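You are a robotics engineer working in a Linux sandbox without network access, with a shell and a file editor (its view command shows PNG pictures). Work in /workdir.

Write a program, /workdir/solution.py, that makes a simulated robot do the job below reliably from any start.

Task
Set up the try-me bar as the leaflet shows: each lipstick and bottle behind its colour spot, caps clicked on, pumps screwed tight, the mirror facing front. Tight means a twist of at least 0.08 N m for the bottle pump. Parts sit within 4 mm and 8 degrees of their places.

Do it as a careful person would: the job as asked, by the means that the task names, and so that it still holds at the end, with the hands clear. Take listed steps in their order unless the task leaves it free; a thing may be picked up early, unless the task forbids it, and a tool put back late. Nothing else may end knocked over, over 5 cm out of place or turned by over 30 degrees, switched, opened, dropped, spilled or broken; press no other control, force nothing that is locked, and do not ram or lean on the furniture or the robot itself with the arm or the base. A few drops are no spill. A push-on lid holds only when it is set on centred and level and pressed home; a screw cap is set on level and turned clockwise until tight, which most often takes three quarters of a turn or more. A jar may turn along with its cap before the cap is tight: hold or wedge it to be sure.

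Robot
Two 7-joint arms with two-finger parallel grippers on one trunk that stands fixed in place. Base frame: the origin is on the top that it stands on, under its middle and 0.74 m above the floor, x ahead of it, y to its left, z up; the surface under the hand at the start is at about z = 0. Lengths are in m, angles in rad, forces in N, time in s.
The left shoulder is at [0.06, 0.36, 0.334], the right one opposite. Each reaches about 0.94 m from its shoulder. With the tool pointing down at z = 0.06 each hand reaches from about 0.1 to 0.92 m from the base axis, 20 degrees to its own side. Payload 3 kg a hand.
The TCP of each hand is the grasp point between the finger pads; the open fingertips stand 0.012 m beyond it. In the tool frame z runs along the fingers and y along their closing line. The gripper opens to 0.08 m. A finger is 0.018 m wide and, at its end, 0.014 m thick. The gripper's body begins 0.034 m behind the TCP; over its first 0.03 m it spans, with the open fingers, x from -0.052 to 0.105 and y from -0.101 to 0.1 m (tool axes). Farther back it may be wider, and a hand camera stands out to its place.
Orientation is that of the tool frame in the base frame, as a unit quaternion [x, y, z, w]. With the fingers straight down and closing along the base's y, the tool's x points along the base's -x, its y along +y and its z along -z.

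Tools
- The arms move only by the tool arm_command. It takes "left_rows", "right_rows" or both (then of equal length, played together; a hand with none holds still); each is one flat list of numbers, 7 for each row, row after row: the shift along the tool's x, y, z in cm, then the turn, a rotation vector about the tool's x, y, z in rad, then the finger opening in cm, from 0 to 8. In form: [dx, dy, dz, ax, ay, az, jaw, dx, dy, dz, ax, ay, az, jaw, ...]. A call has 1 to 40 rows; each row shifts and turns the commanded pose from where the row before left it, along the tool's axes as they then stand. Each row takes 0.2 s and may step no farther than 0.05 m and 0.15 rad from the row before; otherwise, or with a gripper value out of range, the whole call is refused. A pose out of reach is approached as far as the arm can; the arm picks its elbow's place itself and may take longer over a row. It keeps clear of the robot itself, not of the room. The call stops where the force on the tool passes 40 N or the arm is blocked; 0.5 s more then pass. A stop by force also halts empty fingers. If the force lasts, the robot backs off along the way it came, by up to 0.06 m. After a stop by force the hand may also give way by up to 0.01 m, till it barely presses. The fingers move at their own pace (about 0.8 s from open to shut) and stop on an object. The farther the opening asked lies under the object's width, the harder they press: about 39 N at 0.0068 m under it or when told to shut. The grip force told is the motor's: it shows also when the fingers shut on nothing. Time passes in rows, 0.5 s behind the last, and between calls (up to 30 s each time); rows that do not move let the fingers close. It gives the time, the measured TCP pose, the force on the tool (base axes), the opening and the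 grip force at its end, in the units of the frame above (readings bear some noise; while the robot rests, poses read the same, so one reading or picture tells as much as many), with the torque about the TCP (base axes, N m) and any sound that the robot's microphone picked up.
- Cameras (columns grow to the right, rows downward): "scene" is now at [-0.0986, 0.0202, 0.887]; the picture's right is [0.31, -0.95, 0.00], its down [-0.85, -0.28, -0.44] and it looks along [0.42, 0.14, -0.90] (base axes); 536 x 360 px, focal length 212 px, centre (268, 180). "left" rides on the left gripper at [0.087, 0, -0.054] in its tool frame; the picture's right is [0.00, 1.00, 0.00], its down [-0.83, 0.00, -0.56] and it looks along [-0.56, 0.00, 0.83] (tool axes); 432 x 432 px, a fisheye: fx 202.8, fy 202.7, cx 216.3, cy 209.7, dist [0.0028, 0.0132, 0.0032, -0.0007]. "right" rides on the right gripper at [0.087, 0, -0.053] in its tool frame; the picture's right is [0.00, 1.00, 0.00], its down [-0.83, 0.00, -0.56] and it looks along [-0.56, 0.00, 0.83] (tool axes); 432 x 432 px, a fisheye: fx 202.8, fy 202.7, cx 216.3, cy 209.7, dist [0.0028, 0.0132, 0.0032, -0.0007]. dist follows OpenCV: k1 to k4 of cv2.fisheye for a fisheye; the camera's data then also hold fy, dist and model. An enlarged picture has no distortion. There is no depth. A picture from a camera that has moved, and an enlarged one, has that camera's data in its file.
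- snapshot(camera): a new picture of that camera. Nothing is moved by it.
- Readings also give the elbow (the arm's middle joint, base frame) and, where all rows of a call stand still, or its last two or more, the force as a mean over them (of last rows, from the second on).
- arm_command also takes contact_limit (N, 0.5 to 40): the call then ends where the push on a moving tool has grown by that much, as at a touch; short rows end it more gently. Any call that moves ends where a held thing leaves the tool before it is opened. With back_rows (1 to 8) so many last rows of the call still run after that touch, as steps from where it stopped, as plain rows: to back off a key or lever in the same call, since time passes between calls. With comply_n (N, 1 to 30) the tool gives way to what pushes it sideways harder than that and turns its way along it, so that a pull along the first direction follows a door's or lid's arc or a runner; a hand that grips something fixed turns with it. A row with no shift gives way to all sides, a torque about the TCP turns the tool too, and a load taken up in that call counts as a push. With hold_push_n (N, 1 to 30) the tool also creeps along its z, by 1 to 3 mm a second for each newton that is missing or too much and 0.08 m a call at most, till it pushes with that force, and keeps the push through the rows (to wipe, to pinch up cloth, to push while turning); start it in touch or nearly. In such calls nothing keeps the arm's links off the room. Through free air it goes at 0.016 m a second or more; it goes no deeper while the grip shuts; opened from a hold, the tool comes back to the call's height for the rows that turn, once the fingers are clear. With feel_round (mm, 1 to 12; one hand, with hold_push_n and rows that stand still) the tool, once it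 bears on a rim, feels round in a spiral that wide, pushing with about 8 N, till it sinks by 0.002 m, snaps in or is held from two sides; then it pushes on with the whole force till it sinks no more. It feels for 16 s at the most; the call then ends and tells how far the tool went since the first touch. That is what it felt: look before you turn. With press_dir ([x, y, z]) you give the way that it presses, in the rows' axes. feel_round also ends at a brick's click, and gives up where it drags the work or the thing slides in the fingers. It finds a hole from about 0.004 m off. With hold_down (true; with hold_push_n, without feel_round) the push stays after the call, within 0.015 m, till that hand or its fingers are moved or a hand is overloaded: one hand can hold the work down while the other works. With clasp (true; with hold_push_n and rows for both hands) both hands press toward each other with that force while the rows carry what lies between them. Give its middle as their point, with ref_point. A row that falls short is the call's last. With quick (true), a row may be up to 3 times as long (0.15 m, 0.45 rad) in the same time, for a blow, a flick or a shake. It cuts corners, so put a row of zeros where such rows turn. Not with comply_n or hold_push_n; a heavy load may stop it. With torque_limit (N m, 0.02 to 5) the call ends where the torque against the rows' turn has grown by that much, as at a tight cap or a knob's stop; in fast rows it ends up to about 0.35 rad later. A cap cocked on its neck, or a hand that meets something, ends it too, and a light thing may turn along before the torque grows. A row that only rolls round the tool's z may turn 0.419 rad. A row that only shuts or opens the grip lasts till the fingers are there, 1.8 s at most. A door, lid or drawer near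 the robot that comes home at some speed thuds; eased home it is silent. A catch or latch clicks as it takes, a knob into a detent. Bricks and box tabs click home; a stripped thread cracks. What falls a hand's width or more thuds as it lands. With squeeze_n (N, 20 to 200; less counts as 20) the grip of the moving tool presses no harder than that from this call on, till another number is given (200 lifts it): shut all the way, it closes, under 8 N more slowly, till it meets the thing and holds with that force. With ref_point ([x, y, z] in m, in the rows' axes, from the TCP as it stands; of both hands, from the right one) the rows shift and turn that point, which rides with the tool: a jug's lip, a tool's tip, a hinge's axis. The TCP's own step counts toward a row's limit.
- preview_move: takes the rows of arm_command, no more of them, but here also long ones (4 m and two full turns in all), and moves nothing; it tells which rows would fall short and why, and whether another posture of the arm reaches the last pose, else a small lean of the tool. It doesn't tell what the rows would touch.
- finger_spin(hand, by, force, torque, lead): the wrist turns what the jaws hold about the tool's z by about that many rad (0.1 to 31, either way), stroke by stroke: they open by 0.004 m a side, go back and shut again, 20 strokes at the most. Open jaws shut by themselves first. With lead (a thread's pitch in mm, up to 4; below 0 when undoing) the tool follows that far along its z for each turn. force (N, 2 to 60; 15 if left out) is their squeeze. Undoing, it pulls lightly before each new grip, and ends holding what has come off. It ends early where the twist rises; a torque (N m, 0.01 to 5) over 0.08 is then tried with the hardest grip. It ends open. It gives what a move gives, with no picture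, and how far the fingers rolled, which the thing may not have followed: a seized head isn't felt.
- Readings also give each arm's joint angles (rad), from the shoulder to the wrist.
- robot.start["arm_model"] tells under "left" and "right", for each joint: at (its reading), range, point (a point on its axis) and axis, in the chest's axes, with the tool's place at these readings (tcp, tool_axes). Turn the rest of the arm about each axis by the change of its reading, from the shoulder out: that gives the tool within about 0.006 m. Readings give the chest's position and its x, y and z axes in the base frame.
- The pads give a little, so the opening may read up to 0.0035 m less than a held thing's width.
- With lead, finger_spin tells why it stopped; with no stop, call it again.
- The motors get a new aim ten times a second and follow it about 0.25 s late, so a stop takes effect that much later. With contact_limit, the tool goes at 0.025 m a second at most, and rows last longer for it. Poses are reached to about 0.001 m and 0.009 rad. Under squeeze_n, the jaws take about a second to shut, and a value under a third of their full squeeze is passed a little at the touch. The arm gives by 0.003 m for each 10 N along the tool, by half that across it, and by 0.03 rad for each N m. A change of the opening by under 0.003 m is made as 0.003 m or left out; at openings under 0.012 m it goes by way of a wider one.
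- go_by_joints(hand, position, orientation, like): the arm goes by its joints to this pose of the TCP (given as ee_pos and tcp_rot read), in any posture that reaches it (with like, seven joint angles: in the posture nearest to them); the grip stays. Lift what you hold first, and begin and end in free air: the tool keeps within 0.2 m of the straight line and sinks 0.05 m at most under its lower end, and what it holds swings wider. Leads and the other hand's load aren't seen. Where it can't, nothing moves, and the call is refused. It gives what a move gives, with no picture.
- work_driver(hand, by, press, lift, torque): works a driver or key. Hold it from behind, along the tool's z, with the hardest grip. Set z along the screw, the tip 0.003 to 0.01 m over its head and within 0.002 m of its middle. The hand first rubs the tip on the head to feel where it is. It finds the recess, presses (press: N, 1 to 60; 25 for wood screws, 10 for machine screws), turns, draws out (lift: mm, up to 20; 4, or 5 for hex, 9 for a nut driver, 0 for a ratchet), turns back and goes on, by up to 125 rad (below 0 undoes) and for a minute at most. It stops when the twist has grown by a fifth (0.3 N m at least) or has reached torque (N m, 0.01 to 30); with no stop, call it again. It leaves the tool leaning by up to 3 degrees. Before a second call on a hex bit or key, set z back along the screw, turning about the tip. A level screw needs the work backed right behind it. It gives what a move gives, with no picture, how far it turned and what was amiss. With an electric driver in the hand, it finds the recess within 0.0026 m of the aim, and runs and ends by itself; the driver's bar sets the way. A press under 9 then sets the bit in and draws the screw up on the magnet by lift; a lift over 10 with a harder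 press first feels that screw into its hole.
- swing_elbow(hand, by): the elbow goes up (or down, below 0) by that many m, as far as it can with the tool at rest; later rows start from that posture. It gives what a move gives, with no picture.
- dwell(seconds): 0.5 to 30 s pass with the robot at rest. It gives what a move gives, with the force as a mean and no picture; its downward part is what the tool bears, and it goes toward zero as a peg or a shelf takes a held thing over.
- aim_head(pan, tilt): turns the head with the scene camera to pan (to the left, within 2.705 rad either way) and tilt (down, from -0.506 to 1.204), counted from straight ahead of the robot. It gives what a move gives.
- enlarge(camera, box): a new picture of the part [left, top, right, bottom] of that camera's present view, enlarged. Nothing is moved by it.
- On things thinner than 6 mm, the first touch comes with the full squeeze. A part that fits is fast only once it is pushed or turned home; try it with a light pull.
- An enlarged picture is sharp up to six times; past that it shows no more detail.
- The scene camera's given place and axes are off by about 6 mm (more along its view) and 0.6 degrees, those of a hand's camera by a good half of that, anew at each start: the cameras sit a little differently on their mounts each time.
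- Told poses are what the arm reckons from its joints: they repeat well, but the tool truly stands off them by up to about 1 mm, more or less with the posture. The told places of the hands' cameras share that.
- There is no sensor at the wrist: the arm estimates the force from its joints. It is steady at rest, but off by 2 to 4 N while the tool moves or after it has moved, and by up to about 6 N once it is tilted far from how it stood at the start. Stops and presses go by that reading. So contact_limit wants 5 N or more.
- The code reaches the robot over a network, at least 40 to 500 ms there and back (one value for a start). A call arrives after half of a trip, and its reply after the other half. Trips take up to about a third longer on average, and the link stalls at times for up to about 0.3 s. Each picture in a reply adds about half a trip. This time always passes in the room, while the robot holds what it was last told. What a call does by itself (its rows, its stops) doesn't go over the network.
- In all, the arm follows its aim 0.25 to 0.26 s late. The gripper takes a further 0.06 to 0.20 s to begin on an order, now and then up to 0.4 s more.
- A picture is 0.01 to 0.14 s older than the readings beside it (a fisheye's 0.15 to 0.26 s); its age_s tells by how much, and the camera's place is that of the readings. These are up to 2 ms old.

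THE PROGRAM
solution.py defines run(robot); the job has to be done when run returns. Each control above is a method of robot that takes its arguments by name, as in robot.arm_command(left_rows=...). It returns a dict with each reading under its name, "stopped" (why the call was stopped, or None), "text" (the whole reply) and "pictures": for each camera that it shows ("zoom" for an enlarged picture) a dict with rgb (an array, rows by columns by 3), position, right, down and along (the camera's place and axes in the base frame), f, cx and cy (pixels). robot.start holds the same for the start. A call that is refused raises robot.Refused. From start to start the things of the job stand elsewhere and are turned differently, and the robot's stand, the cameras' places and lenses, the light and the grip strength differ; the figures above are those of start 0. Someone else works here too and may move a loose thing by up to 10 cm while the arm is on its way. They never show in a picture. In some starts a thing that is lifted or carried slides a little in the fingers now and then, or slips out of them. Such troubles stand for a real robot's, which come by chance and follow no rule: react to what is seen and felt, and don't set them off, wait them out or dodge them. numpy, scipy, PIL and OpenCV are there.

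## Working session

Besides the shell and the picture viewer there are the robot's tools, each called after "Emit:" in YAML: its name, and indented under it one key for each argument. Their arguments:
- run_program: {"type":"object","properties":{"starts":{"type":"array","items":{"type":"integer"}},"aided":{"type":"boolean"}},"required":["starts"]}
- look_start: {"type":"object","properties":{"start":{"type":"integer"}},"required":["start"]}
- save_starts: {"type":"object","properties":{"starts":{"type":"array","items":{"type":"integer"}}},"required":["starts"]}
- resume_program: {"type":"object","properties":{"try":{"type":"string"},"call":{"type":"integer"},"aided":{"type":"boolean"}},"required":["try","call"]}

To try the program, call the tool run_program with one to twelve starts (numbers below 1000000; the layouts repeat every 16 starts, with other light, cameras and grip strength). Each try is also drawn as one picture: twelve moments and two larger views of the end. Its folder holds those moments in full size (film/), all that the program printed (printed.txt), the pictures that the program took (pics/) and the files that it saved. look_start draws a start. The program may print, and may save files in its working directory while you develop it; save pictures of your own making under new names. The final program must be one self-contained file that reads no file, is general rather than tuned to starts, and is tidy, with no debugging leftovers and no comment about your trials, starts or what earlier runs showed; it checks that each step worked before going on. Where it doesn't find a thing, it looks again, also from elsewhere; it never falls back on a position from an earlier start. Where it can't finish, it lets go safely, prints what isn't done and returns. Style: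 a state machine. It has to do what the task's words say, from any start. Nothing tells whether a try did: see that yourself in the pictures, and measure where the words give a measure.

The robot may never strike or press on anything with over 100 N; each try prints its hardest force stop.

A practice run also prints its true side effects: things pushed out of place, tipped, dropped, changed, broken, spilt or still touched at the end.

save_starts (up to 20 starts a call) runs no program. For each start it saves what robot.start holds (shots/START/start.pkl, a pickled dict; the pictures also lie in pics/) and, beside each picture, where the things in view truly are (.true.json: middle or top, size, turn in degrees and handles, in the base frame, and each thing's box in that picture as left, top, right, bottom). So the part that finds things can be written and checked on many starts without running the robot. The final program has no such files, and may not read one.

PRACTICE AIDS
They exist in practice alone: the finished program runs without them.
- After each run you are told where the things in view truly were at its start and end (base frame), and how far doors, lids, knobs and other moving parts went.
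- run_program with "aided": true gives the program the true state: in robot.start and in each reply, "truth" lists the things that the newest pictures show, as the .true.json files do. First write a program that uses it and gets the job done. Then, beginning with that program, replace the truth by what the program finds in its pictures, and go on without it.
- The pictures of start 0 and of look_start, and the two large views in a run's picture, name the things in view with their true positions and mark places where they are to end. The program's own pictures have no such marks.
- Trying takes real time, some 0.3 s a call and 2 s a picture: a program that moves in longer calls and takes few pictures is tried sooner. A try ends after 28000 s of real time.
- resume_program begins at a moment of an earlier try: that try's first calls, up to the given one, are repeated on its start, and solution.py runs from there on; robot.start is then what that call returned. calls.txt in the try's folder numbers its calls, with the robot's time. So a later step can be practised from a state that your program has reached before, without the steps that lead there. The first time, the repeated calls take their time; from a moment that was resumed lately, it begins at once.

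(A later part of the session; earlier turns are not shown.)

```bash
cd /workdir; sed -n 1,260p src/p7*.py
```

```text
# ---------------------------------------------------------------- the job

BAR_VANTAGES = ((0.04, 0.08, 0.27, 30), (0.02, -0.06, 0.21, 0), (0, 0.07, 0.2, -90),
                (0.02, -0.1, 0.29, -90), (-0.02, 0, 0.23, -150))
VANTAGES = (((0.21, 0.08), (0.3, 0.08, -80)), ((0.52, 0.17), (0.42, 0.14, 0)), ((0.38, 0.42), (0.42, 0.3, 70)),
            ((0.38, 0.42), (0.55, 0.29, 105)), ((0.36, 0.22), (0.42, 0.34, -100)), ((0.38, 0.42), (0.48, 0.6, -91)))
NUDGES = np.array([(0, 0), (1.2, 0), (-1.2, 0), (0.5, 1.1), (-0.5, -1.1), (0.7, -1.1), (-0.7, 1.1),
                   (2.2, 0.5), (-2.2, -0.5), (2.2, -0.7), (-2.2, 0.7)]) * MM
OVER_GRIP, HOVER = 45 * MM, 4 * MM
EASY = 16
MOVES_PER_THING, SETBACKS_PER_PLACE, SETBACKS_IN_ALL = 6, 9, 30

State = enum.Enum("State", "CALIBRATE SURVEY CHOOSE PREPARE APPROACH REACH GRIP CARRY SEAT CLICK SCREW RELEASE "
                           "INSPECT RECOVER VERIFY FINISH END")


def patch(x, y, half):
    return corners_of((x - half, y - half, 0), (x + half, y + half, 0.06))


def vantage(arm, T):
    """A pose within easy reach in which the hand points down from about the upright pose T."""
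    return arm.within_reach(upright(np.clip(T[0, 3], 0.22, 0.55), *T[1:3, 3], yaw_of(T)) @ DOWN)


def overlook(T):
    return raised(T, 0.28 - T[2, 3])


class Job:
    """The state machine: each state is the method of its name, which returns the next state.

    in_hand is the pose of the carried thing in the tool's frame; origin is where it was taken from.
    """

    def __init__(self, robot):
        self.rig, self.table = Rig(robot), Table()
        self.steps, self.plan, self.cleared = [], None, set()
        self.in_hand = self.origin = self.wall = None
        self.surveys = self.setbacks = 0

    def run(self):
        state = State.CALIBRATE
        while state is not State.END:
            try:
                state = getattr(self, state.name.lower())()
            except (Setback, self.rig.robot.Refused) as setback:
                print(f"{state.name.lower()}: {setback}")
                self.setbacks += 1
                state = State.END if state is State.FINISH else State.RECOVER
        undone = [place.name for place in self.places if not place.done] if self.steps else ["everything"]
        print("Not done: " + ", ".join(undone) if undone else "The try-me bar is set up.")

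    # ---- states

    def calibrate(self):
        """Finds the bar, mends the three cameras on its spots and reads the spots' colours."""
        self.find_backdrop()
        bar = self.table.bar.pose = self.seek_bar()
        views = []
        for arm in self.rig.arms:
            views += self.bar_views(arm, BAR_VANTAGES)
            bar = calibrate(arm.camera, views[-len(BAR_VANTAGES):], bar, 0.05)
        self.make_way()
        views.append(self.rig.look(BAR.shape.around(bar, 20 * MM)))
        self.table.bar.pose = calibrate(self.rig.camera, views[-1:], bar, 1e-5)
        self.steps = leaflet_steps(views, bar)
        return State.SURVEY

    def survey(self):
        """Looks over the whole table, each time from other sides, for what has moved or is lost."""
        views = list(self.hand_views())
        self.find_backdrop()
        views.append(self.rig.look(*(corners_of((x, y, 0), (x + 0.22, y + 0.4, 0.04))
                                     for x in (0.09, 0.29, 0.49) for y in (-0.53, -0.15, 0.23))))
        self.table.review_bar(views)
        self.table.review(views, self.loose_things())
        self.review_places(views, [place for place in self.places if place.thing])
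        self.cleared = {thing for thing in self.cleared if thing.pose is not None}
        self.table.search(views)
        self.review_places(views, [place for place in self.places if not place.thing])
        self.table.map_clutter(views)
        return State.CHOOSE

    def choose(self):
        """Plans the next move of the first step that is still open."""
        self.plan = None
        for step in self.steps:
            places = [place for place in step if not place.done and place.setbacks < SETBACKS_PER_PLACE
                      and (place.on is None or place.on.done)]
            if places:
                plans = next(filter(None, self.options(places)), None)
                if plans:
                    self.plan = min(plans, key=lambda plan: plan.cost)
                    return State.PREPARE
                for place in places:
                    place.setbacks += 3
                raise Setback(f"the {places[0].kind.name} is not in sight, or not in reach")
        return State.VERIFY

    def prepare(self):
        """Brings the arm into play and makes sure that it can go all the way."""
        plan, arm = self.plan, self.plan.arm
        ends = [T @ plan.hold for T in (plan.thing.pose, plan.goal) if T is not None]
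        self.make_way(arm)
        arm.swing(np.mean([arm.posture(T)[1] for T in ends]))
        there = [*self.way(arm, arm.aim, overlook(ends[0]), None, 0.2), *steps_between(overlook(ends[0]), ends[0], 0.1)]
        onward = self.way(arm, ends[0], ends[-1], (plan.thing.kind.shape, inverse(plan.hold)), 0.2)
        if arm.reaches(there + onward):
            return State.APPROACH
        arm.doubts.append((ends[-1] if arm.reaches(there) else ends[0], np.inf))
        return State.CHOOSE

    def approach(self):
        """Goes over the thing and makes sure that it and its neighbours are still there."""
        arm, thing = self.plan.arm, self.plan.thing
        arm.jaw = min(self.plan.width + JAW_SLACK, WIDE_OPEN)
        self.travel(arm, overlook(thing.pose @ self.plan.hold))
        near = [other for other in self.loose_things() if gap(other.pose, thing.pose) < 0.2]
        self.table.review([arm.look(patch(*thing.pose[:2, 3], 0.11))], near)
        for other in near:
            if other.pose is None:
                raise Setback(f"the {other.kind.name} is no longer where it was")
        return State.REACH

    def reach(self):
        """Centres the open fingers over the thing and lowers them round it."""
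        arm, thing, hold = self.plan.arm, self.plan.thing, self.plan.hold
        for _ in range(3):
            before = thing.pose
            arm.move(raised(before @ hold, OVER_GRIP))
            self.look_closely(arm, thing)
            if gap(before, thing.pose) < 2 * MM and norm(turn_of(inverse(before) @ thing.pose)) < 4 * DEG:
                break
        goal = thing.pose @ hold
        arm.settle(raised(goal, OVER_GRIP))
        if arm.sink_to(goal[2, 3]) > 2.5 * MM:
            raise Setback(f"the hand met something beside the {thing.kind.name}")
        arm.settle(goal)
        return State.SCREW if self.plan.goal is None and thing.kind is PUMP else State.GRIP

    def grip(self):
        """Shuts the fingers on the thing and sees how it sits between them."""
        arm, thing, shape = self.plan.arm, self.plan.thing, self.plan.thing.kind.shape
        self.rig.heard = ""
        arm.grip(0, thing.kind.squeeze)
        if abs(arm.opening - self.plan.width) > 4 * MM:
            raise Setback(f"the fingers did not close on the {thing.kind.name}")
        if self.plan.goal is None:
            return State.CLICK
        self.in_hand = inverse(self.plan.hold)
        T = arm.tool @ self.in_hand
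        T = raised(T, thing.pose[2, 3] - T[2, 3])
        view = arm.look(shape.around(T, 12 * MM)).behind(self.table.screens(thing))
        T = search_edges([view], shape, [T], spread_over(3.2 * MM, 0.8 * MM), 0.4 * MM)
        self.origin, thing.pose = fit_edges([view], shape, T, (1, 1, 0, 0, 0, 0)), None
        self.in_hand = inverse(arm.tool) @ self.origin
        return State.CARRY

    def carry(self):
        """Brings the thing over its place."""
        plan = self.plan
        self.travel(plan.arm, raised(plan.goal, plan.place.entry + 20 * MM) @ inverse(self.in_hand))
        return State.SEAT

    def seat(self):
        """Lines the thing up with its place by sight, then tries round about till it goes all the way down."""
        arm, place = self.plan.arm, self.plan.place
        in_hand = self.measure_load()
        goal = self.measure_goal() @ inverse(in_hand)
        arm.move(raised(goal, place.entry + HOVER))
        if arm.sink_to(goal[2, 3] + place.rim + HOVER) < HOVER:
            for nudge in NUDGES:
                shift = apply(upright(yaw=yaw_of(goal)), (*nudge, place.rim + HOVER))
                arm.settle(pose(shift) @ goal, in_hand[:3, 3])
                if arm.sink_to(goal[2, 3] + place.loose, 5 * MM) < 0.6 * (place.rim - place.loose):
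                    return State.CLICK if place.kind is CAP else State.RELEASE
        raise Setback(f"the {self.plan.thing.kind.name} does not go down into its place")

    def click(self):
        """Presses the cap till it snaps home; one that stays silent a second time was home already."""
        for force in (14, 19, 25):
            if "snap" not in self.rig.heard:
                self.plan.arm.feel_down(12 * MM, force)
        self.plan.place.done = "snap" in self.rig.heard or self.plan.goal is None
        return State.RELEASE

    def screw(self):
        """Turns the pump, stroke by stroke, till it is tight."""
        arm, start = self.plan.arm, self.plan.arm.aim
        for _ in range(24):
            reply = self.rig.act("finger_spin", hand=arm.side, by=STROKE, force=20, torque=0.13, lead=3)
            arm.aim = arm.tool
            if reply["stopped"]:
                break
            arm.move(raised(start, arm.tool[2, 3] - start[2, 3]))
        if "torque asked for" not in str(reply["stopped"]):
            raise Setback("the pump did not get tight")
        self.plan.place.done = True
        return State.RELEASE

    def release(self):
        """Opens the fingers and lifts them off the thing."""
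        arm = self.plan.arm
        arm.grip(self.plan.width + JAW_SLACK)
        arm.move(raised(arm.aim, 60 * MM))
        return State.INSPECT

    def inspect(self):
        """Makes sure that the thing has stayed where it was put."""
        arm, thing, place = self.plan.arm, self.plan.thing, self.plan.place
        if place is ASIDE:
            self.cleared.add(thing)
            thing.pose = self.plan.goal
            self.look_closely(arm, thing)
        else:
            place.thing = thing
            self.review_places([arm.look(thing.kind.shape.around(self.seat_of(place), 15 * MM))], [place])
            if place.thing is None or (self.plan.goal is None and not place.done):
                raise Setback(f"the {thing.kind.name} is off its place")
        self.in_hand = None
        return State.CHOOSE

    def recover(self):
        """With the thing still in the hand, tries once more, then puts it back; else lets go and takes stock."""
        plan, self.plan = self.plan, None
        in_hand, self.in_hand = self.in_hand, None
        if plan:
            arm = plan.arm
            plan.tries += 1
            plan.place.setbacks += 1
            trouble = plan.thing.pose if in_hand is None else plan.goal
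            if trouble is not None:
                arm.doubts.append((trouble @ plan.hold, 8))
            if in_hand is not None:
                arm.grip(0, plan.thing.kind.squeeze)
            if in_hand is not None and arm.holding:
                if plan.tries == 2:
                    plan.place, plan.goal = ASIDE, self.origin
                if plan.tries < 5:
                    self.plan, self.in_hand = plan, in_hand
                    return State.CARRY
                arm.sink_to(0)
            if arm.holding:
                arm.grip(arm.opening + JAW_SLACK)
            arm.move(raised(arm.aim, max(0.2 - arm.aim[2, 3], 0)))
        if self.setbacks > SETBACKS_IN_ALL:
            return State.FINISH
        return State.SURVEY if self.steps else State.CALIBRATE

    def verify(self):
        """Makes sure that all that was done still holds."""
        done = [place for place in self.places if place.done]
        views = self.bar_views(min(self.rig.arms, key=lambda arm: arm.sign * arm.aim[1, 3]), BAR_VANTAGES[::3], 0.1)
        self.make_way()
        views.append(self.rig.look(BAR.shape.around(raised(self.table.bar.pose, 50 * MM), 55 * MM)))
        self.table.review_bar(views)
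        self.review_places(views, done)
```

```bash
cd /workdir; sed -n 261,500p src/p7*.py; cat dev/dbg.py dev/drop1.py dev/build.sh
```

```text
        for place in done:
            if not place.done:
                place.setbacks += 3
                raise Setback(f"the {place.name} is no longer in its place")
        return State.FINISH

    def finish(self):
        """Takes both hands away."""
        self.make_way()
        return State.END

    # ---- what is known

    @property
    def places(self):
        return [place for step in self.steps for place in step]

    def seat_of(self, place):
        return self.table.bar.pose @ place.seat

    def loose_things(self):
        placed = [place.thing for place in self.places]
        return [thing for thing in self.table.things[2:] if thing.pose is not None and thing not in placed]

    def wanted(self, places):
        return [thing for thing in self.loose_things() if any(place.kind is thing.kind for place in places)]

    def review_places(self, views, places):
        """Notes in which of the places the views show their things; what bears another thing is there, too."""
        for place in places[::-1]:
            thing = place.thing or next(iter(self.table.lost(place.kind)), None)
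            if thing and (place.on is None or place.on.thing):
                share, height = max((self.table.share_seen(views, thing, raised(self.seat_of(place), height)), height)
                                    for height in {0, place.loose})
                there = share > (0.5 if place.on else 0.3) or any(top.on is place and top.thing for top in self.places)
                place.thing, thing.pose = (thing, raised(self.seat_of(place), height)) if there else (None, None)
                place.done = there and not height and (place.done or not place.on)

    def relief(self, *but, coming=(), fixtures=True):
        shapes = [*self.table.screens(*but), *coming]
        if fixtures:
            shapes += [STAND, (WALL, self.wall), *(arm.column for arm in self.rig.arms)]
        return Relief(np.concatenate([self.table.clutter, *(apply(T, shape.skin(3 * MM)) for shape, T in shapes)]))

    # ---- planning

    def options(self, places):
        """Lists of plans that bring these places on, the most pressing first."""
        arms, wanted = self.rig.arms, self.wanted(places)
        for thing in self.wanted(self.places):
            if thing.fallen:
                yield from self.righting_plans(thing, places)
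                yield self.clearing_plans(thing)
        yield [plan for place in places if place.thing for plan in fastening_plans(arms, self.relief(place.thing), place)]
        for thing, cost in self.hemmed_in():
            yield [plan for plan in self.aside_plans(thing) + self.clearing_plans(thing) if plan.cost < cost]
        plans = [plan for thing in wanted for plan in self.plans(thing, self.seats(thing, places))]
        yield [plan for plan in plans if plan.cost < EASY]
        yield plans + [plan for thing in wanted for plan in self.aside_plans(thing) + self.clearing_plans(thing)]

    def plans(self, thing, *stages, gone=(), coming=()):
        return carry_plans(self.rig.arms, self.relief(thing, *gone, coming=coming), thing, *stages)

    def placing_cost(self, thing, **changes):
        return min((plan.cost for plan in self.plans(thing, self.seats(thing, self.places), **changes)), default=np.inf)

    def seats(self, thing, places):
        return [(place, self.seat_of(place)) for place in places if place.kind is thing.kind and not place.thing]

    def stands(self, thing):
        """Where the thing can be stood for a while: on a free spot of the table, or the mirror in its rest."""
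        if thing.kind is PUMP or thing.moves >= MOVES_PER_THING:
            return []
        if thing.kind is MIRROR:
            return [(IN_REST, rest.pose @ upright(z=MIRROR.stance[2, 3], yaw=yaw))
                    for rest in self.table.known(REST) for yaw in (0, np.pi)]
        return [(ASIDE, upright(*spot, yaw_of(self.table.bar.pose) + yaw))
                for spot in self.relief(thing).free_spots() for yaw in {0, thing.kind.shape.period / 2}]

    def beds(self, thing):
        """Where the thing can be laid down for a new grip: on a free spot of the table, or the mirror on its rest."""
        spots = self.relief(thing).free_spots()[:4]
        spots += [(*rest.pose[:2, 3], REST.shape.high[2]) for rest in self.table.known(REST) if thing.kind is MIRROR]
        return [(ASIDE, T) for spot in spots for T in lying_poses(thing.kind, spot) if thing.moves < MOVES_PER_THING]

    def aside_plans(self, thing):
        return self.plans(thing, self.stands(thing), self.seats(thing, self.places))

    def righting_plans(self, thing, places):
        """Lists of plans for a fallen thing: stood up for a new grip, put straight in place, or laid down first."""
        stands, seats = self.stands(thing), self.seats(thing, self.places)
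        yield self.plans(thing, stands, seats)
        yield self.plans(thing, self.seats(thing, places))
        yield self.plans(thing, self.beds(thing), *filter(None, [stands]), seats)

    def clearing_plans(self, thing):
        """The plans to put aside what stands in the way of this thing."""
        near = [other for other in self.wanted(self.places) if other is not thing and gap(other.pose, thing.pose) < 0.14]
        least, plans = self.placing_cost(thing, gone=near), []
        for other in near if least < np.inf or thing.fallen else ():
            then = min(self.placing_cost(thing, gone=[other]), 50 + 300 * gap(other.pose, thing.pose))
            plans += [replace(plan, cost=plan.cost + then - EASY / 2) for plan in self.aside_plans(other)
                      if gap(plan.goal, thing.pose) > 0.14]
        return plans

    def hemmed_in(self):
        """The loose things that will be hard to place once the steps before theirs are done, each with that cost."""
        gone, coming = [], []
        for step in self.steps:
            gone += self.wanted(step)
            for thing in self.wanted(step):
                if any(gap(T, thing.pose) < 0.13 for _, T in coming):
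                    cost = self.placing_cost(thing, gone=gone, coming=coming)
                    if cost > 2 * EASY:
                        yield thing, cost
            coming += [(place.kind.shape, self.seat_of(place)) for place in step if not place.thing]

    # ---- moving

    def make_way(self, arm=None):
        """Parks each arm but this one."""
        for other in sorted(self.rig.arms, key=lambda other: other.sign * other.aim[1, 3]):
            if other is not arm:
                other.park()

    def way(self, arm, start, goal, load, stride):
        """The poses that take a hand over everything on its way; load is a shape and its pose in the hand."""
        relief, parts = self.relief(fixtures=False), [(hand_shape(opening), np.eye(4)) for opening in (0, 80)]
        skin = np.concatenate([apply(T, shape.skin(8 * MM)) for shape, T in parts + ([load] if load else [])])
        across = arm.route(*(raised(T, -T[2, 3]) for T in (start, goal)), 0, 0.025)
        return arm.route(start, goal, max(relief.rise(apply(T, skin)) for T in across), stride)

    def travel(self, arm, goal):
        load = None if self.in_hand is None else (self.plan.thing.kind.shape, self.in_hand)
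        arm.follow(self.way(arm, arm.aim, goal, load, 0.035))

    # ---- looking

    def look_from(self, arm, goal, points):
        self.make_way(arm)
        if abs(arm.posture(goal)[1] - arm.posture(arm.aim)[1]) > 0.9:
            arm.swing(arm.posture(goal)[1])
        self.travel(arm, goal)
        return arm.look(points)

    def bar_views(self, arm, vantages, height=0.0):
        """Views of the bar, and of the room over it up to this height."""
        bar = self.table.bar.pose
        room = np.concatenate([BAR.shape.around(raised(bar, z), 15 * MM) for z in (0, height)])
        poses = [upright(bar[0, 3] + x, bar[1, 3] + y * arm.sign, z, yaw * DEG * arm.sign) for x, y, z, yaw in vantages]
        return [self.look_from(arm, vantage(arm, T), room) for T in poses]

    def hand_views(self):
        """Views of all the table from the hands, from other sides each time."""
        swing = upright(yaw=0.6 * np.sin(2 * self.surveys))
        self.surveys += 1
        for arm, ((u, v), (x, y, yaw)) in itertools.product(self.rig.arms, VANTAGES):
            T = upright(u, v * arm.sign) @ swing @ upright(x - u, (y - v) * arm.sign, 0.31, yaw * DEG * arm.sign)
            if strain(arm, upright(MM) @ arm.within_reach(T @ DOWN)) < np.inf:
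                yield self.look_from(arm, vantage(arm, T), patch(u, v * arm.sign, 0.15))

    def views_round(self, point, half):
        """Close views of the patch round a point, from up to four sides."""
        relief = self.relief()
        ring = [upright(*point[:2], 0.21, yaw * DEG) @ upright(-0.05) @ DOWN for yaw in range(0, 360, 20)]
        ring = [T for T in ring if not relief.crowding(T, WIDE_OPEN) and not relief.blinds(T, point)]
        arm, ring = max(((arm, [T for T in ring if strain(arm, T) < 2]) for arm in self.rig.arms),
                        key=lambda pair: len(pair[1]))
        ring.sort(key=lambda T: arm.posture(T)[2])
        return [self.look_from(arm, T, patch(*point[:2], half)) for T in ring[::max((len(ring) - 1) // 3, 2)]]

    def find_backdrop(self):
        self.make_way()
        view = self.rig.look(corners_of((0.42, -0.3, 0), (0.75, 0.4, 0.27)))
        self.table.leaflet.pose = find_leaflet(view)
        self.wall = find_wall(view, self.table.leaflet.pose)

    def seek_bar(self):
        for view in itertools.chain([self.rig.look(corners_of((0.15, -0.3, 0), (0.6, 0.35, 0)))], self.hand_views()):
            bar = find_bar(view)
            if bar is not None:
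                return bar
        raise Setback("the bar is not in sight")

    def look_closely(self, arm, thing):
        view = arm.look(thing.kind.shape.around(thing.pose, 12 * MM)).behind(self.table.screens(thing))
        T = fit_resting([view], thing.kind.shape, thing.pose, 9 * MM, (0, -6 * DEG, 6 * DEG))
        thing.pose = T if outline_share([view], thing.kind.shape, T) > 0.35 else None
        if thing.pose is None:
            raise Setback(f"the {thing.kind.name} is not where it should be")

    def measure_load(self):
        """The pose that the carried thing now has in the tool's frame."""
        arm, shape = self.plan.arm, self.plan.thing.kind.shape
        T = arm.tool @ self.in_hand
        view = arm.look(np.concatenate([shape.around(raised(T, z), 8 * MM) for z in (0, -12 * MM)]))
        return inverse(arm.tool) @ fit_held(view, shape, T)

    def measure_goal(self):
        """The plan's goal as the working hand's camera sees it: by the thing to go on, or by the bar."""
        arm, place = self.plan.arm, self.plan.place
        if place is ASIDE:
            return self.plan.goal
        if place.on:
            mark = place.on.thing
            points = mark.kind.shape.around(mark.pose, 10 * MM)
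        else:
            mark = self.table.bar
            points = apply(mark.pose, (place.seat[0, 3], -20 * MM, BAR_TOP * MM)) + spread_over(0.08, 0.08)
        view = arm.look(points).behind([*self.table.screens(mark), (self.plan.thing.kind.shape, arm.tool @ self.in_hand)])
        T = fit_resting([view], mark.kind.shape, mark.pose, 5 * MM)
        if outline_share([view], mark.kind.shape, T) < 0.3:
            raise Setback(f"the {mark.kind.name} is not where it was")
        return T @ inverse(mark.pose) @ self.plan.goal


def run(robot):
    Job(robot).run()

# ---- development logging
import pickle as _pk, time as _time, traceback as _tb, sys as _sys
LOG=[]; JOB=[None]; DET=[]; TRUTH=globals().get('TRUTH',('measure_load','inspect','grip')); SEEN={}
def det(*a): DET.append(' '.join(str(x) for x in a))
_print=print
def print(*a): det('PRINT',*a); _print(*a)
def _six(T): return f"{np.round(T[:3,3]/MM,1)}{np.round(turn_of(T)/DEG,1)}"
_act=Rig.act
def _extra(r): return [l for l in r['text'].split('\n') if not l.startswith(('t:','left','right','chest','head','stopped','truth'))]
def _act2(self,control,**a):
    if control=='go_by_joints' and abs(self.readings[a['hand']+'_joint angles'][2])>.8: det('    joints',np.round(self.readings[a['hand']+'_joint angles'],1))
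    r=_act(self,control,**a); self._n=getattr(self,'_n',0)+1
    h=a.get('hand') or ('left' if 'left_rows' in a else 'right')
    o={k[:7]:(round(v,2) if isinstance(v,float) else v) for k,v in a.items() if 'rows' not in k and k not in('hand','position','like','orientation')}
    if o or r['stopped'] or _extra(r):
        det(f"    t={r['t']} {h[0]} {o} p={np.round(np.array(r[h+'_ee_pos'])*1000,1)} F={r[h+'_force']} o={r[h+'_opening']*1000:.1f}/{r[h+'_gripper_force']}",'TOUCH' if 'as much as' in (r['stopped'] or '') else r['stopped'] or '',_extra(r) or '')
    return r
Rig.act=_act2
_vi=View.__init__
def _vi2(self,p,m,w): _vi(self,p,m,w); self._pic=p
View.__init__=_vi2
def _wrap_look(cls):
    f=cls.look
    def look(self,*a):
        v=f(self,*a); rig=getattr(self,'rig',self); job=JOB[0]
        names=[fr.name for fr in _tb.extract_stack() if hasattr(Job,fr.name) and fr.name!='run']
        e=dict(tag='/'.join(names),hand=self.camera.name,pic=dict(v._pic,rgb=cv2.imencode('.png',np.uint8(np.round(v._pic['rgb'])))[1]),mend=self.camera.mend,white=self.camera.white,t=rig.readings['t'],
               readings={k:x for k,x in rig.readings.items() if k.startswith(('left','right'))},things=[t.pose for t in job.table.things],
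               in_hand=None if job.in_hand is None else job.in_hand.copy())
        if cls is Arm: e.update(tool=self.tool,opening=self.opening)
        if job.plan: e.update(thing=job.table.things.index(job.plan.thing),kind=job.plan.thing.kind.name,hold=job.plan.hold,goal=job.plan.goal)
        if 'truth' in rig.robot.start and names[-1] in TRUTH:
            e['truth']=rig.robot.snapshot(camera=self.camera.name)['truth']
            for t in e['truth']:
                c=np.array(t['centre']); old=SEEN.setdefault(t['name'],[np.array(u['centre']) for u in rig.robot.start['truth'] if u['name']==t['name']])
                if t['foot_top_z'][0]<.009 and all(norm(c-o)>.004 for o in old):
                    if len(old)>=(4 if 'cap' in t['name'] else 2 if t['name']=='bottle pump' else 1): det('  MOVED',t['name'],c,'tilt',t['tilt'],'from',old if len(old)<3 else '','seen at',e['tag'],len(LOG))
                    old.append(c)
            k=job.plan.thing.kind.name.split()[-1]
            ts=[t for t in e['truth'] if t['name'].endswith(k)]
            if ts:
                t=e['true']=min(ts,key=lambda t:norm(np.array(t['centre'])-self.tool[:3,3]))
                nom=self.tool@inverse(job.plan.hold)
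                if names[-1]=='measure_load': det('      true-nominal (cam,y,up)',np.round((np.array(t['centre'])-apply(nom,job.plan.thing.kind.shape.middle))@upright(yaw=yaw_of(self.tool))[:3,:3]/MM,1),'tilt',t['tilt'],'nominal tilt',round(lean_of(nom)/DEG,1))
        v._id=len(LOG); LOG.append(e); return v
    cls.look=look
_wrap_look(Arm); _wrap_look(Rig)
LAST={}
def _keep(name):
    f=globals()[name]
    def g(*a,**k): LAST[name]=r=f(*a,**k); return r
    globals()[name]=g
_keep('likeness'); _keep('outline_share')
def _after(cls,name,say,before=lambda *a:None):
    f=getattr(cls,name)
    def g(self,*a,**k):
        b=before(self,*a); r=None
        try: r=f(self,*a,**k); return r
        finally:
            try:
                s=say(self,r,b,*a)
                if s: det(s)
            except Exception as x: det('dbg',name,repr(x))
    setattr(cls,name,g)
def _plan(j,r,b):
    p=j.plan
    if p: return f"== t={j.rig.readings['t']} {p.thing.kind.name}->{'aside' if p.place is ASIDE else p.place.name} {p.arm.side} cost {p.cost:.1f} h{p.hold[2,3]/MM:.0f} tilt{np.arcsin(p.hold[2,0])/DEG:.0f} w{p.width/MM:.0f} at {np.round(p.thing.pose[:2,3]/MM)} cpu {_time.process_time()-b:.1f}"
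_after(Job,'choose',_plan,lambda j:_time.process_time())
_after(Job,'survey',lambda j,r,b:f"survey t={j.rig.readings['t']} wall {j.wall[0,3]:.3f} "+' '.join(t.kind.name[:3]+(str(np.int32(t.pose[:2,3]/MM)) if t.pose is not None else ' LOST') for t in j.table.things))
_after(Job,'look_closely',lambda j,r,b,arm,t,*a:f"  close#{len(LOG)-1} {LOG[-1]['tag'].split('/')[0]} share {LAST['outline_share']:.2f} "+(_six(inverse(arm.tool)@t.pose@inverse(b)@arm.tool) if t.pose is not None else 'LOST'),lambda j,arm,t,*a:t.pose)
_after(Job,'measure_load',lambda j,r,b,*a:f"  load#{len(LOG)-1} "+_six(r@inverse(j.in_hand)))
_after(Job,'grip',lambda j,r,b,*a:j.in_hand is not None and f"  grip#{len(LOG)-1} "+_six(j.in_hand@j.plan.hold))
_after(Job,'measure_goal',lambda j,r,b,*a:j.plan.place is not ASIDE and f"  bar#{len(LOG)-1} share {LAST['outline_share']:.2f} "+(_six(inverse(j.plan.goal@j.plan.hold)@r@j.plan.hold) if r is not None else ''))
_after(Table,'share_seen',lambda t,r,b,v,th,T:f"  seen#{len(LOG)-1} {th.kind.name} {r:.2f}")
_after(Arm,'sink_to',lambda a,r,b,*g:len(g)>1 and f"  short {r/MM:.1f}")
_after(Arm,'reaches',lambda a,r,b,*g:None if r else f"  UNREACHABLE {a.side} {np.round(a.posture(g[0][-1]),2)} rows {len(g[0])}")
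def run(robot):
    pm=robot.preview_move
    class R:
        def __getattr__(s,n): return getattr(robot0,n)
        def preview_move(s,**k):
            r=pm(**k)
            if 'every row is in reach' not in r['text']: det('  PREVIEW',r['text'][:500])
            return r
    robot0=robot; robot=R()
    np.set_printoptions(precision=2,suppress=True,linewidth=200)
    try:
        JOB[0]=Job(robot); JOB[0].run()
    except Exception: print(_tb.format_exc()[-1200:])
    finally:
        _pk.dump(LOG,open('log.pkl','wb')); open('detail.txt','w').write('\n'.join(DET)+'\n'); np.save('clutter.npy',JOB[0].table.clutter)

# ---- dev harness: drop things on purpose and photograph them
import random as _random
TRUTH=()
_carry=Job.carry
def _truth(j):
    out=[]
    for cam in ('scene','left','right'):
        for t in j.rig.robot.snapshot(camera=cam)['truth']:
            if not any(t['name']==u['name'] and norm(np.array(t['centre'])-u['centre'])<.004 for u in out): out.append(t)
    return out
def _drop(j):
    p=j.plan; arm=p.arm; R=j.__dict__.setdefault('rnd',_random.Random(int(j.table.bar.pose[0,3]*1e8)))
    kind=p.thing.kind; n=j.__dict__.setdefault('dropped',[]); w=kind.name.split()[-1]
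    chance={'bottle':.4,'pump':.8,'pot':1,'mirror':1,'lipstick':.5,'cap':1}[w]
    if n.count(w)>={'bottle':1}.get(w,2) or R.random()>chance: return _carry(j)
    n.append(w); before=_truth(j)
    path=j.way(arm,arm.aim,raised(p.goal,p.place.entry+20*MM)@inverse(j.in_hand),(kind.shape,j.in_hand),0.035)
    k=min(R.randint(2,11)+(3 if w in('pump','mirror') else 0),len(path)-1); path=path[:k+2]
    rows=arm.rows(path); r=list(rows.values())[0]
    for i in range(k,len(path)): r[7*i+6]=min(p.width*100+1.2,8)
    j.rig.act('arm_command',**rows); arm.aim=arm.tool; arm.jaw=WIDE_OPEN; j.in_hand=None; j.plan=None
    arm.move(raised(arm.aim,max(.26-arm.aim[2,3],0))); j.rig.act('dwell',seconds=8)
    after=_truth(j); new=[t for t in after if t['name'].split()[-1] in('bottle','pump','pot','mirror','lipstick','cap') and any(t['name']==u['name'] for u in before) and not any(t['name']==u['name'] and norm(np.array(t['centre'])-u['centre'])<.004 for u in before)]
    print('DROP',kind.name,'row',k,'of',len(path),[(t['name'][:5],t['centre'],t['tilt']) for t in new])
    j.focus=[t for t in new if t['name'].endswith(w) or t['tilt']>10]; j.dropthing=p.thing
    return State.SURVEY
Job.carry=_drop
_survey=Job.survey
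def survey(j):
    _survey(j)
    for t in j.__dict__.pop('focus',[]):
        c=np.array(t['centre']); i=len(LOG); LOG[-1].setdefault('fallen',[]).append(t)
        if c[2]>0: j.views_round(c,.07 if 'mirror' not in t['name'] else .09)
        for e in LOG[i:]: e['target']=t
        th=j.dropthing
        if t['tilt']>8 or th.pose is None or gap(th.pose,pose(c))>.01:
            j.__dict__.setdefault('ghosts',[]).append(c*(1,1,0)+spread_over(max(t['size'])/2,.004)+(0,0,t['foot_top_z'][1]))
            if t['name'].endswith(th.kind.name.split()[-1]):
                j.__dict__.setdefault('gone',[]).append(th)
                next(p for p in j.places if p.kind is th.kind and not p.thing and p.setbacks<50 and (p.on is None or p.on.done)).setbacks=99
    for th in j.__dict__.get('gone',[]): th.pose=None
    j.table.clutter=np.concatenate([j.table.clutter,*j.__dict__.get('ghosts',[])])
    return State.CHOOSE
Job.survey=survey
Job.verify=lambda j:State.FINISH
def _screw(j): j.plan.place.setbacks=99; j.plan.arm.move(raised(j.plan.arm.aim,.06)); return State.CHOOSE
Job.screw=_screw
#!/bin/sh
cd /workdir && cat src/p*.py "$@" dev/dbg.py > solution.py && python3 -c "import solution"; rm -rf __pycache__
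```

```bash
cd /workdir/dev; for f in sub.py util.py cases.py fall.py fplan.py pl.py sim.py f6.py log.py seats.py; do echo "#### $f"; cat $f; done; ls cases | tr '\n' ' '; ls ../runs | tr '\n' ' '; ls old
```

```text
#### sub.py
import glob
def sub(n, old, new, count=1):
    path=glob.glob(f'/workdir/src/p{n}*.py')[0] if isinstance(n,int) else n
    s=open(path).read(); assert old in s,(path,old); open(path,'w').write(s.replace(old,new,count))
def between(n,start,end,new):
    path=glob.glob(f'/workdir/src/p{n}*.py')[0] if isinstance(n,int) else n
    s=open(path).read(); i=s.index(start); j=s.index(end,i+1) if end else len(s); open(path,'w').write(s[:i]+new+s[j:])
#### util.py
import os; os.environ["OMP_NUM_THREADS"]=os.environ["OPENBLAS_NUM_THREADS"]="1"
import pickle,sys,glob,numpy as np,cv2
sys.path.insert(0,'/workdir/dev'); from show import sheet
np.set_printoptions(precision=2,suppress=True,linewidth=160)
for _f in sorted(glob.glob('/workdir/src/p*.py')): exec(compile(open(_f).read(),_f,'exec'))
def draw(v,items,s=1):
    im=cv2.resize(np.uint8(v.rgb.clip(0,255)),None,fx=s,fy=s,interpolation=cv2.INTER_CUBIC)
    for sh,T in items:
        for u in v.outline(sh,T)[1]: cv2.circle(im,tuple(np.int32(((u+.5)*s-.5)*16)),10,(0,255,0),-1,cv2.LINE_AA,4)
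    return im[::-1,::-1] if v.size[0]==432 else im
#### cases.py
from crop import *
# collects the fallen-thing cases in small pickles
os.makedirs('/workdir/dev/cases',exist_ok=True)
for run in sorted(glob.glob(f'/workdir/runs/{sys.argv[1]}')):
    run=run.split('/')[-1]; L=load(run)
    for i,e in enumerate(L):
        for t in e.get('fallen',[]):
            j=i
            while L[j]['tag']!='survey/survey': j-=1
            k=j
            while L[k-1]['tag'].startswith('survey') and 'views_round' not in L[k-1]['tag'] and L[k-1]['tag']!='survey/survey': k-=1
            sv=[x for x in L[k:j+1] if 'backdrop' not in x['tag']]; cl=[x for x in L if x.get('target') is t]
            pickle.dump(dict(truth=t,survey=sv,close=cl,all=[u for x in L[:i+12] for u in x.get('fallen',[])]),open(f"/workdir/dev/cases/{run[:3]}_{run[9:]}_{i:03d}_{t['name'].split()[-1]}.pkl",'wb'))
            th=cl[0]['things'] if cl else None
            ks=[n for n,K in enumerate(KINDS) if K.name.split()[-1]==t['name'].split()[-1] and (K.name.split()[0] in t['name'])]
            print(run,i,t['name'][:14],t['centre'],t['tilt'],len(sv),len(cl),'found', th and [None if th[n] is None else int(gap(th[n],pose(t['centre']))/MM) for n in ks])
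#### fall.py
from pl import *
from crop import crops
def case(f):
    c=pickle.load(open(f,'rb')); t=c['truth']; table=Table()
    for th,T in zip(table.things,c['close'][0]['things']): th.pose=T
    kind=next(K for K in KINDS if K.name.split()[-1]==t['name'].split()[-1] and K.name.split()[0] in t['name'])
    if not table.lost(kind) or t['tilt']<8: min(table.known(kind),key=lambda th:gap(th.pose,pose(t['centre']))).pose=None
    return c,t,table,kind
def full_view(e):
    v=view_of(e); v.screens+=[STAND]+[limb(np.array([.06,.36*g,0]),np.array([.06,.36*g,.334]),190) for g in (1,-1)]; return v
def one(f):
    c,t,table,kind=case(f); t0=time.time(); views=[full_view(e) for e in c['close']]
    P=table.leads([full_view(e) for e in c['survey']],kind,pose(np.array(t['centre'])+(.06,.04,0))); d=norm(P-t['centre']); k=int(np.argmax(d<.06))
    th=table.lost(kind)[0]; table.identify(views,th,P[k] if d[k]<.06 else np.array(t['centre'])); a,T=table.last
    if T is None: print(f,'none'); return [],''
    pickle.dump([x.pose for x in table.things]+[table.things.index(th)],open(f.replace('.pkl','.res'),'wb'))
    print(f[10:-4],f"lead {k}:{d[k]/MM:.0f} like {a:.2f} err {np.round((apply(T,kind.shape.middle)-t['centre'])/MM,1)} tilt {lean_of(T)/DEG:.1f}/{t['tilt']} {time.time()-t0:.0f}s",flush=True)
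    return crops(views,t['centre'],.08 if kind is MIRROR else .05,200,[(kind.shape,T)])[:1],f[10:-4]
if __name__=='__main__':
    import multiprocessing as mp
    cv2.setNumThreads(1)
    R=mp.Pool(2).map(one,sorted(glob.glob(f'cases/{sys.argv[1]}.pkl'),key=lambda f:f.split('_')[-1]),1)
    sheet([i for r in R for i in r[0]],'/workdir/v/a.png',9,1,[r[1] for r in R for i in r[0]])
#### fplan.py
from fall import *
import util
def job_of(f):
    r=pickle.load(open(f,'rb')); n=f.split('/')[-1].split('_'); run=f'{n[0]}_start{int(n[1])}'
    j=Job.__new__(Job); j.table=Table()
    for t,T in zip(j.table.things,r): t.pose=T
    j.table.clutter=np.load(f'/workdir/runs/{run}/clutter.npy'); c=j.table.clutter; j.table.clutter=c[(c[:,1]<-.3)&(np.abs((c[:,2]/MM-27+.01)%15)<.02)]
    j.wall=upright(float(open(f'/workdir/runs/{run}/detail.txt').read().split(' wall ')[1][:5])); j.rig=types.SimpleNamespace(arms=[fake_arm(1),fake_arm(-1)])
    util.spot_order=lambda v,b,k,s:k; j.steps=leaflet_steps(None,j.table.bar.pose)
    for p in j.places:
        for t in j.table.known(p.kind):
            if norm((t.pose-j.seat_of(p))[:3,3])<.008: p.thing=t; p.done=True
    return j,j.table.things[r[-1]]
def say(p):
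    k=p.thing.kind; return f"{k.name[:3]}{'' if p.place.kind else '_' if lean_of(p.goal)>1 else '*'}{p.arm.side[0].upper()}{p.cost:.0f} lean{lean_of(p.thing.pose@p.hold@DOWN)/DEG:.0f}/{lean_of(p.goal@p.hold@DOWN)/DEG:.0f} h{p.hold[2,3]/MM:.0f} w{p.width/MM:.0f}"
def one(f):
    j,th=job_of(f); t0=time.time()
    if th.pose is None or not th.fallen or th not in j.loose_things(): return
    places=[p for p in j.places if p.kind is th.kind and not p.thing]
    plans=next(filter(None,itertools.chain(j.righting_plans(th,places),(j.clearing_plans(th) for _ in [0]))),None)
    print(f[10:-4],round(lean_of(th.pose)/DEG),say(min(plans,key=lambda p:p.cost)) if plans else 'NONE',f'{time.time()-t0:.0f}s',flush=True)
if __name__=='__main__':
    import multiprocessing as mp
    cv2.setNumThreads(1); print({k.name:len(holds(k)) for k in KINDS if k.grips})
    mp.Pool(2).map(one,sorted(glob.glob(f'cases/{sys.argv[1]}.res'),key=lambda f:f.split('_')[-1]),1)
#### pl.py
from log import *
import types,time
def fake_arm(g):
    a=Arm.__new__(Arm); a.sign=g; a.side=['left','right'][g<0]; a.shoulder=np.array([.06,.36*g,.334]); a.column=limb(a.shoulder*(1,1,0),a.shoulder,190); a.doubts=[]; return a
def fake_job(run,i=None):
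    L=load(run); j=Job.__new__(Job); j.table=Table()
    e=L[i] if i is not None else next(e for e in L if e['tag'].startswith('approach'))
    for t,T in zip(j.table.things,e['things']): t.pose=T
    j.table.clutter=np.load(f'/workdir/runs/{run}/clutter.npy'); j.wall=upright(float(open(f'/workdir/runs/{run}/detail.txt').read().split(' wall ')[1][:5]))
    j.rig=types.SimpleNamespace(arms=[fake_arm(1),fake_arm(-1)]); j.cleared=set()
    j.steps=leaflet_steps([view_of(e) for e in L if e['tag'].startswith('calibrate/bar_views')],j.table.bar.pose)
    return j
if __name__=='__main__':
    j=fake_job('018_start9',78); th=j.table.known(PUMP)[0]; rel=j.relief(th); arm=j.rig.arms[1]
    for hold,c in holds(PUMP):
        print(round(hold[2,3]/MM),round(lean_of(hold@DOWN)/DEG),[(round(yaw_of(s)/DEG),round(strain(arm,th.pose@s@hold),1),rel.crowding(th.pose@s@hold,.035)) for s in spins(PUMP) if strain(arm,th.pose@s@hold)<99])
#### sim.py
from pl import *
import lay,util
def truth_job(s):
    L=lay.layout(s); j=Job.__new__(Job); tb=j.table=Table()
    for th in tb.things:
        for t in L:
            if lay.short(t['name'])==th.kind.name: th.pose=lay.true_pose(t,th.kind); L.remove(t); break
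    p=tb.known(PUMP)
    if len(p)==2: [t for t in tb.things if t.kind is HOLDER][0].pose=upright(*(p[0].pose+p[1].pose)[:2,3]/2,0,np.arctan2(*(p[0].pose-p[1].pose)[1::-1,3]))
    for m in tb.known(MIRROR): [t for t in tb.things if t.kind is REST][0].pose=upright(*m.pose[:2,3],0,yaw_of(m.pose))
    tb.clutter=np.concatenate([np.zeros((0,3))]+[apply(lay.true_pose(t),Block(t['size'][0]/MM+10,t['size'][1]/MM+10,0,t['size'][2]/MM+10).skin(.004)) for t in L if 'case' in t['name']])
    j.wall=upright(.685); j.rig=types.SimpleNamespace(arms=[fake_arm(1),fake_arm(-1)]); j.cleared=set()
    so=util.spot_order; util.spot_order=lambda v,b,k,s:[k[i] for i in np.random.permutation(len(k))]; j.steps=leaflet_steps(None,tb.bar.pose); util.spot_order=so
    return j
def sim(s):
    runs=sorted(r for r in glob.glob(f'/workdir/runs/0*_start{s}/clutter.npy') if r.split('/')[-2]>'016')
    j=fake_job(runs[-1].split('/')[-2]) if runs else truth_job(s); o=f'{s}{"" if runs else "T"}:'; t0=time.time()
    for a in j.rig.arms: a.doubts=[]
    while True:
        try:
            if j.choose() is State.VERIFY: break
        except Setback as x:
            if x.args[0][4:12] not in o[-12:]: o+=' NO '+x.args[0][4:12]
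            continue
        p=j.plan; tilt=np.degrees(np.arcsin(p.hold[2,0]))
        o+=f" {p.thing.kind.name[:3] if p.goal is not None else 's'}{'*' if p.place is ASIDE else ''}{p.arm.side[0].upper()}{p.cost:.0f}"+(f't{tilt:.0f}' if abs(tilt)>1 else '')+(f'h{p.hold[2,3]/MM:.0f}' if abs(p.hold[2,3]/MM-p.thing.kind.grips[0])>1 else '')
        if p.place is ASIDE: j.cleared.add(p.thing); p.thing.pose=p.goal
        else: p.place.thing=p.thing; p.place.done=p.goal is None or p.place.kind is not PUMP; p.thing.pose=raised(j.seat_of(p.place),0 if p.place.done else .006)
    return o+f' {time.time()-t0:.0f}s'
if __name__=='__main__':
    from multiprocessing import Pool
    cv2.setNumThreads(1)
    if len(sys.argv)>2: print({k.name:[(round(h[2,3]/MM),round(np.degrees(np.arcsin(h[2,0])))) for h,c in holds(k)] for k in (BOTTLES[0],LIPSTICKS[0],PUMP,POT,MIRROR,CAP)})
    with Pool(2) as p: print('\n'.join(p.map(sim,eval(sys.argv[1]),1)))
#### f6.py
from fplan import *
ims=[];lab=[]
for f in sorted(glob.glob(f'cases/*.res'),key=lambda f:f.split('_')[-1]):
    j,th=job_of(f)
    if th.pose is None or not 80<lean_of(th.pose)/DEG<100 or 's0' in f and 's02' not in f or th.kind is MIRROR: continue
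    rel=j.relief(th); k=th.kind; T=th.pose; ax=unit(T[:3,2]*(1,1,0)); yaw=np.arctan2(ax[1],ax[0]); c=apply(T,(0,0,k.waists[0]*MM)); c[2]+=max(0,.0175-k.width/2)
    o=f[10:-4]+f' at {np.int32(c/MM)} yaw {yaw/DEG:.0f}:'
    for flip in (0,1):
        for lean in (45,32,16,0,-16,-32,-45):
            H=upright(*c,yaw)@pose(turn=(0,lean*DEG,0))@upright(yaw=flip*np.pi)@DOWN
            cr=rel.crowding(H,k.width+JAW_SLACK)
            o+=' '+''.join(a.side[0] if strain(a,H)<99 else '-' for a in j.rig.arms)+('X ' if cr>99 else f'{cr:<2.0f}')
        o+=' |'
    print(f'{o:>125}')
    im=rel.layers[...,0].copy(); im=cv2.applyColorMap(np.uint8((im/0.15).clip(0,1)*255),cv2.COLORMAP_TURBO)[...,::-1].copy()
    im[rel.cells(apply(T,k.shape.skin(.001)))]=255; im[rel.cells(apply(T,on_axis(k.shape.high[2]/MM))+spread_over(.003,.001))]=(255,0,0)
    r,cc=[int(x[0]) for x in rel.cells(c[None])]; ims.append(im[r-100:r+100,cc-100:cc+100][::-1,::-1].copy()); lab.append(f[10:-4])
sheet(ims,'/workdir/v/a.png',8,1.2,lab)
#### log.py
from util import *
KINDS=[t.kind for t in Table().things]
def load(run):
    L=pickle.load(open(glob.glob(f'/workdir/runs/{run}/log.pkl')[0],'rb')); return L
def view_of(e,screens=True):
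    v=View(dict(e['pic'],rgb=cv2.imdecode(e['pic']['rgb'],1)),e['mend'],e['white'])
    if 'tool' in e: v.screens=[(Shape(hand_shape(round(e['opening']/MM)).drawn),e['tool'])]
    return v
def items(e):
    it=[(k.shape,T) for k,T in zip(KINDS,e['things']) if T is not None]
    if e['in_hand'] is not None and 'tool' in e: it.append((KINDS[e['thing']].shape,e['tool']@e['in_hand']))
    return it
if __name__=='__main__':
    ims=[];lab=[]
    for spec in sys.argv[1].split(';'):
        run,ix=spec.split(':',1); L=load(run)
        for i in eval(ix,{'L':L,'tag':lambda t:[i for i,e in enumerate(L) if t in e['tag']]}):
            ims.append(draw(view_of(L[i]),items(L[i]) if len(sys.argv)<5 else [],float(sys.argv[3]))); lab.append(f"{i} {L[i]['tag']}")
    sheet(ims,'/workdir/v/a.png',int(sys.argv[2]),1,lab)
#### seats.py
import sys,re,glob
f=lambda s:re.sub(r'\s+',' ',s).replace('[ ','[').replace(' ]',']')
for run in sorted(glob.glob(f'/workdir/runs/{sys.argv[1]}/detail.txt')):
    out='#'+run.split('/')[-2]; t=''
    for l in open(run):
        t=(re.search(r't=(\d+)',l) or [0,t])[1]
        if l.startswith('=='):
            m=re.search(r't=\S+ (\S+).*->(.*) (left|right) cost (\S+) h(\d+) tilt(\S+) w(\d+)',l); head=f" | {m[1][:3]}{'*'*(m[2]=='aside')}{m[3][0].upper()}{float(m[4]):.0f}"+(f"t{m[6]}" if int(m[6]) else '')+'E'*(m[7]=='70')
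        elif 'grip#' in l: out+=head
        elif 'load#' in l:
            z=float(re.search(r'\[(.*?)\]',l)[1].split()[2])
            if z>1.2: out+=f' slid{z:.0f}'
        elif l.startswith('  short'): z=float(l.split()[1]); out+=f' {z:.0f}' if z>1.5 or z<-2.5 else '.'
        elif "'contact': 19" in l or "'contact': 25" in l: out+='!'
        elif 'UNREACH' in l: out+=' U'
        elif 'PRINT' in l or 'thud' in l: out+=' <'+f(l).replace('PRINT ','')[-110:]+f'@{t}>'
    print(out)
021_05_s01_pot.pkl 021_05_s01_pot.res 021_05_s02_pot.pkl 021_05_s02_pot.res 021_06_s02_bottle.pkl 021_06_s02_bottle.res 021_06_s03_bottle.pkl 021_06_s03_bottle.res 021_06_s04_bottle.pkl 021_06_s04_bottle.res 022_16_046_pot.pkl 022_16_046_pot.res 022_16_072_pump.pkl 022_16_072_pump.res 022_16_091_pump.pkl 022_16_091_pump.res 022_16_111_cap.pkl 022_16_111_cap.res 022_17_052_pump.pkl 022_17_052_pump.res 022_17_072_pump.pkl 022_17_072_pump.res 022_17_091_pot.pkl 022_17_091_pot.res 022_17_113_mirror.pkl 022_17_113_mirror.res 022_17_137_lipstick.pkl 022_17_137_lipstick.res 022_17_206_cap.pkl 022_17_206_cap.res 022_17_226_cap.pkl 022_17_226_cap.res 022_18_100_pump.pkl 022_18_100_pump.res 022_18_120_pot.pkl 022_18_120_pot.res 022_18_140_lipstick.pkl 022_18_140_lipstick.res 022_18_144_mirror.pkl 022_18_144_mirror.res 022_18_223_cap.pkl 022_18_223_cap.res 022_18_243_cap.pkl 022_18_243_cap.res 022_18_s01_bottle.pkl 022_18_s01_bottle.res 022_18_s02_bottle.pkl 022_18_s02_bottle.res 022_19_052_pump.pkl 022_19_052_pump.res 022_19_072_pump.pkl 022_19_072_pump.res 022_19_091_pot.pkl 022_19_091_pot.res 022_19_111_mirror.pkl 022_19_111_mirror.res 022_20_068_pump.pkl 022_20_068_pump.res 022_20_087_pump.pkl 022_20_087_pump.res 022_20_123_pot.pkl 022_20_123_pot.res 022_20_143_mirror.pkl 022_20_143_mirror.res 022_20_184_lipstick.pkl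 022_20_184_lipstick.res 022_20_214_cap.pkl 022_20_214_cap.res 022_24_052_pump.pkl 022_24_052_pump.res 022_24_072_lipstick.pkl 022_24_072_lipstick.res 022_24_096_pump.pkl 022_24_096_pump.res 022_24_116_lipstick.pkl 022_24_116_lipstick.res 022_24_120_pot.pkl 022_24_120_pot.res 022_24_141_mirror.pkl 022_24_141_mirror.res 022_24_161_lipstick.pkl 022_24_161_lipstick.res 022_25_045_bottle.pkl 022_25_045_bottle.res 022_25_071_pump.pkl 022_25_071_pump.res 022_25_129_pot.pkl 022_25_129_pot.res 022_25_149_mirror.pkl 022_25_149_mirror.res 022_25_252_lipstick.pkl 022_25_252_lipstick.res 022_25_283_cap.pkl 022_25_283_cap.res 022_25_303_cap.pkl 022_25_303_cap.res 022_30_046_bottle.pkl 022_30_046_bottle.res 022_30_072_pump.pkl 022_30_072_pump.res 022_30_131_pot.pkl 022_30_131_pot.res 022_30_151_mirror.pkl 022_30_151_mirror.res 022_30_170_lipstick.pkl 022_30_170_lipstick.res 022_30_174_lipstick.pkl 022_30_174_lipstick.res 002_start1 003_start1 004_start1 005_start1 006_start1 007_start1 008_start6 009_start6 010_start7 010_start8 011_start0 011_start10 011_start11 011_start13 011_start14 011_start15 011_start2 011_start4 011_start5 011_start7 011_start8 011_start9 012_start6 013_start6 014_start6 015_start0 015_start1 015_start6 016_start0 016_start1 016_start2 016_start3 016_start4 016_start5 017_start0 017_start5 018_start0 018_start1 018_start5 018_start7 018_start8 018_start9 019_start8 020_start5 021_start0 021_start10 021_start11 021_start12 021_start13 021_start14 021_start15 021_start3 021_start5 021_start6 021_start7 021_start9 022_start16 022_start17 022_start18 022_start19 022_start20 022_start24 022_start25 022_start30 p1_geom.py
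p2_view.py
p3_arm.py
p4_things.py
p5_find.py
p6_plan.py
p7_job.py
```

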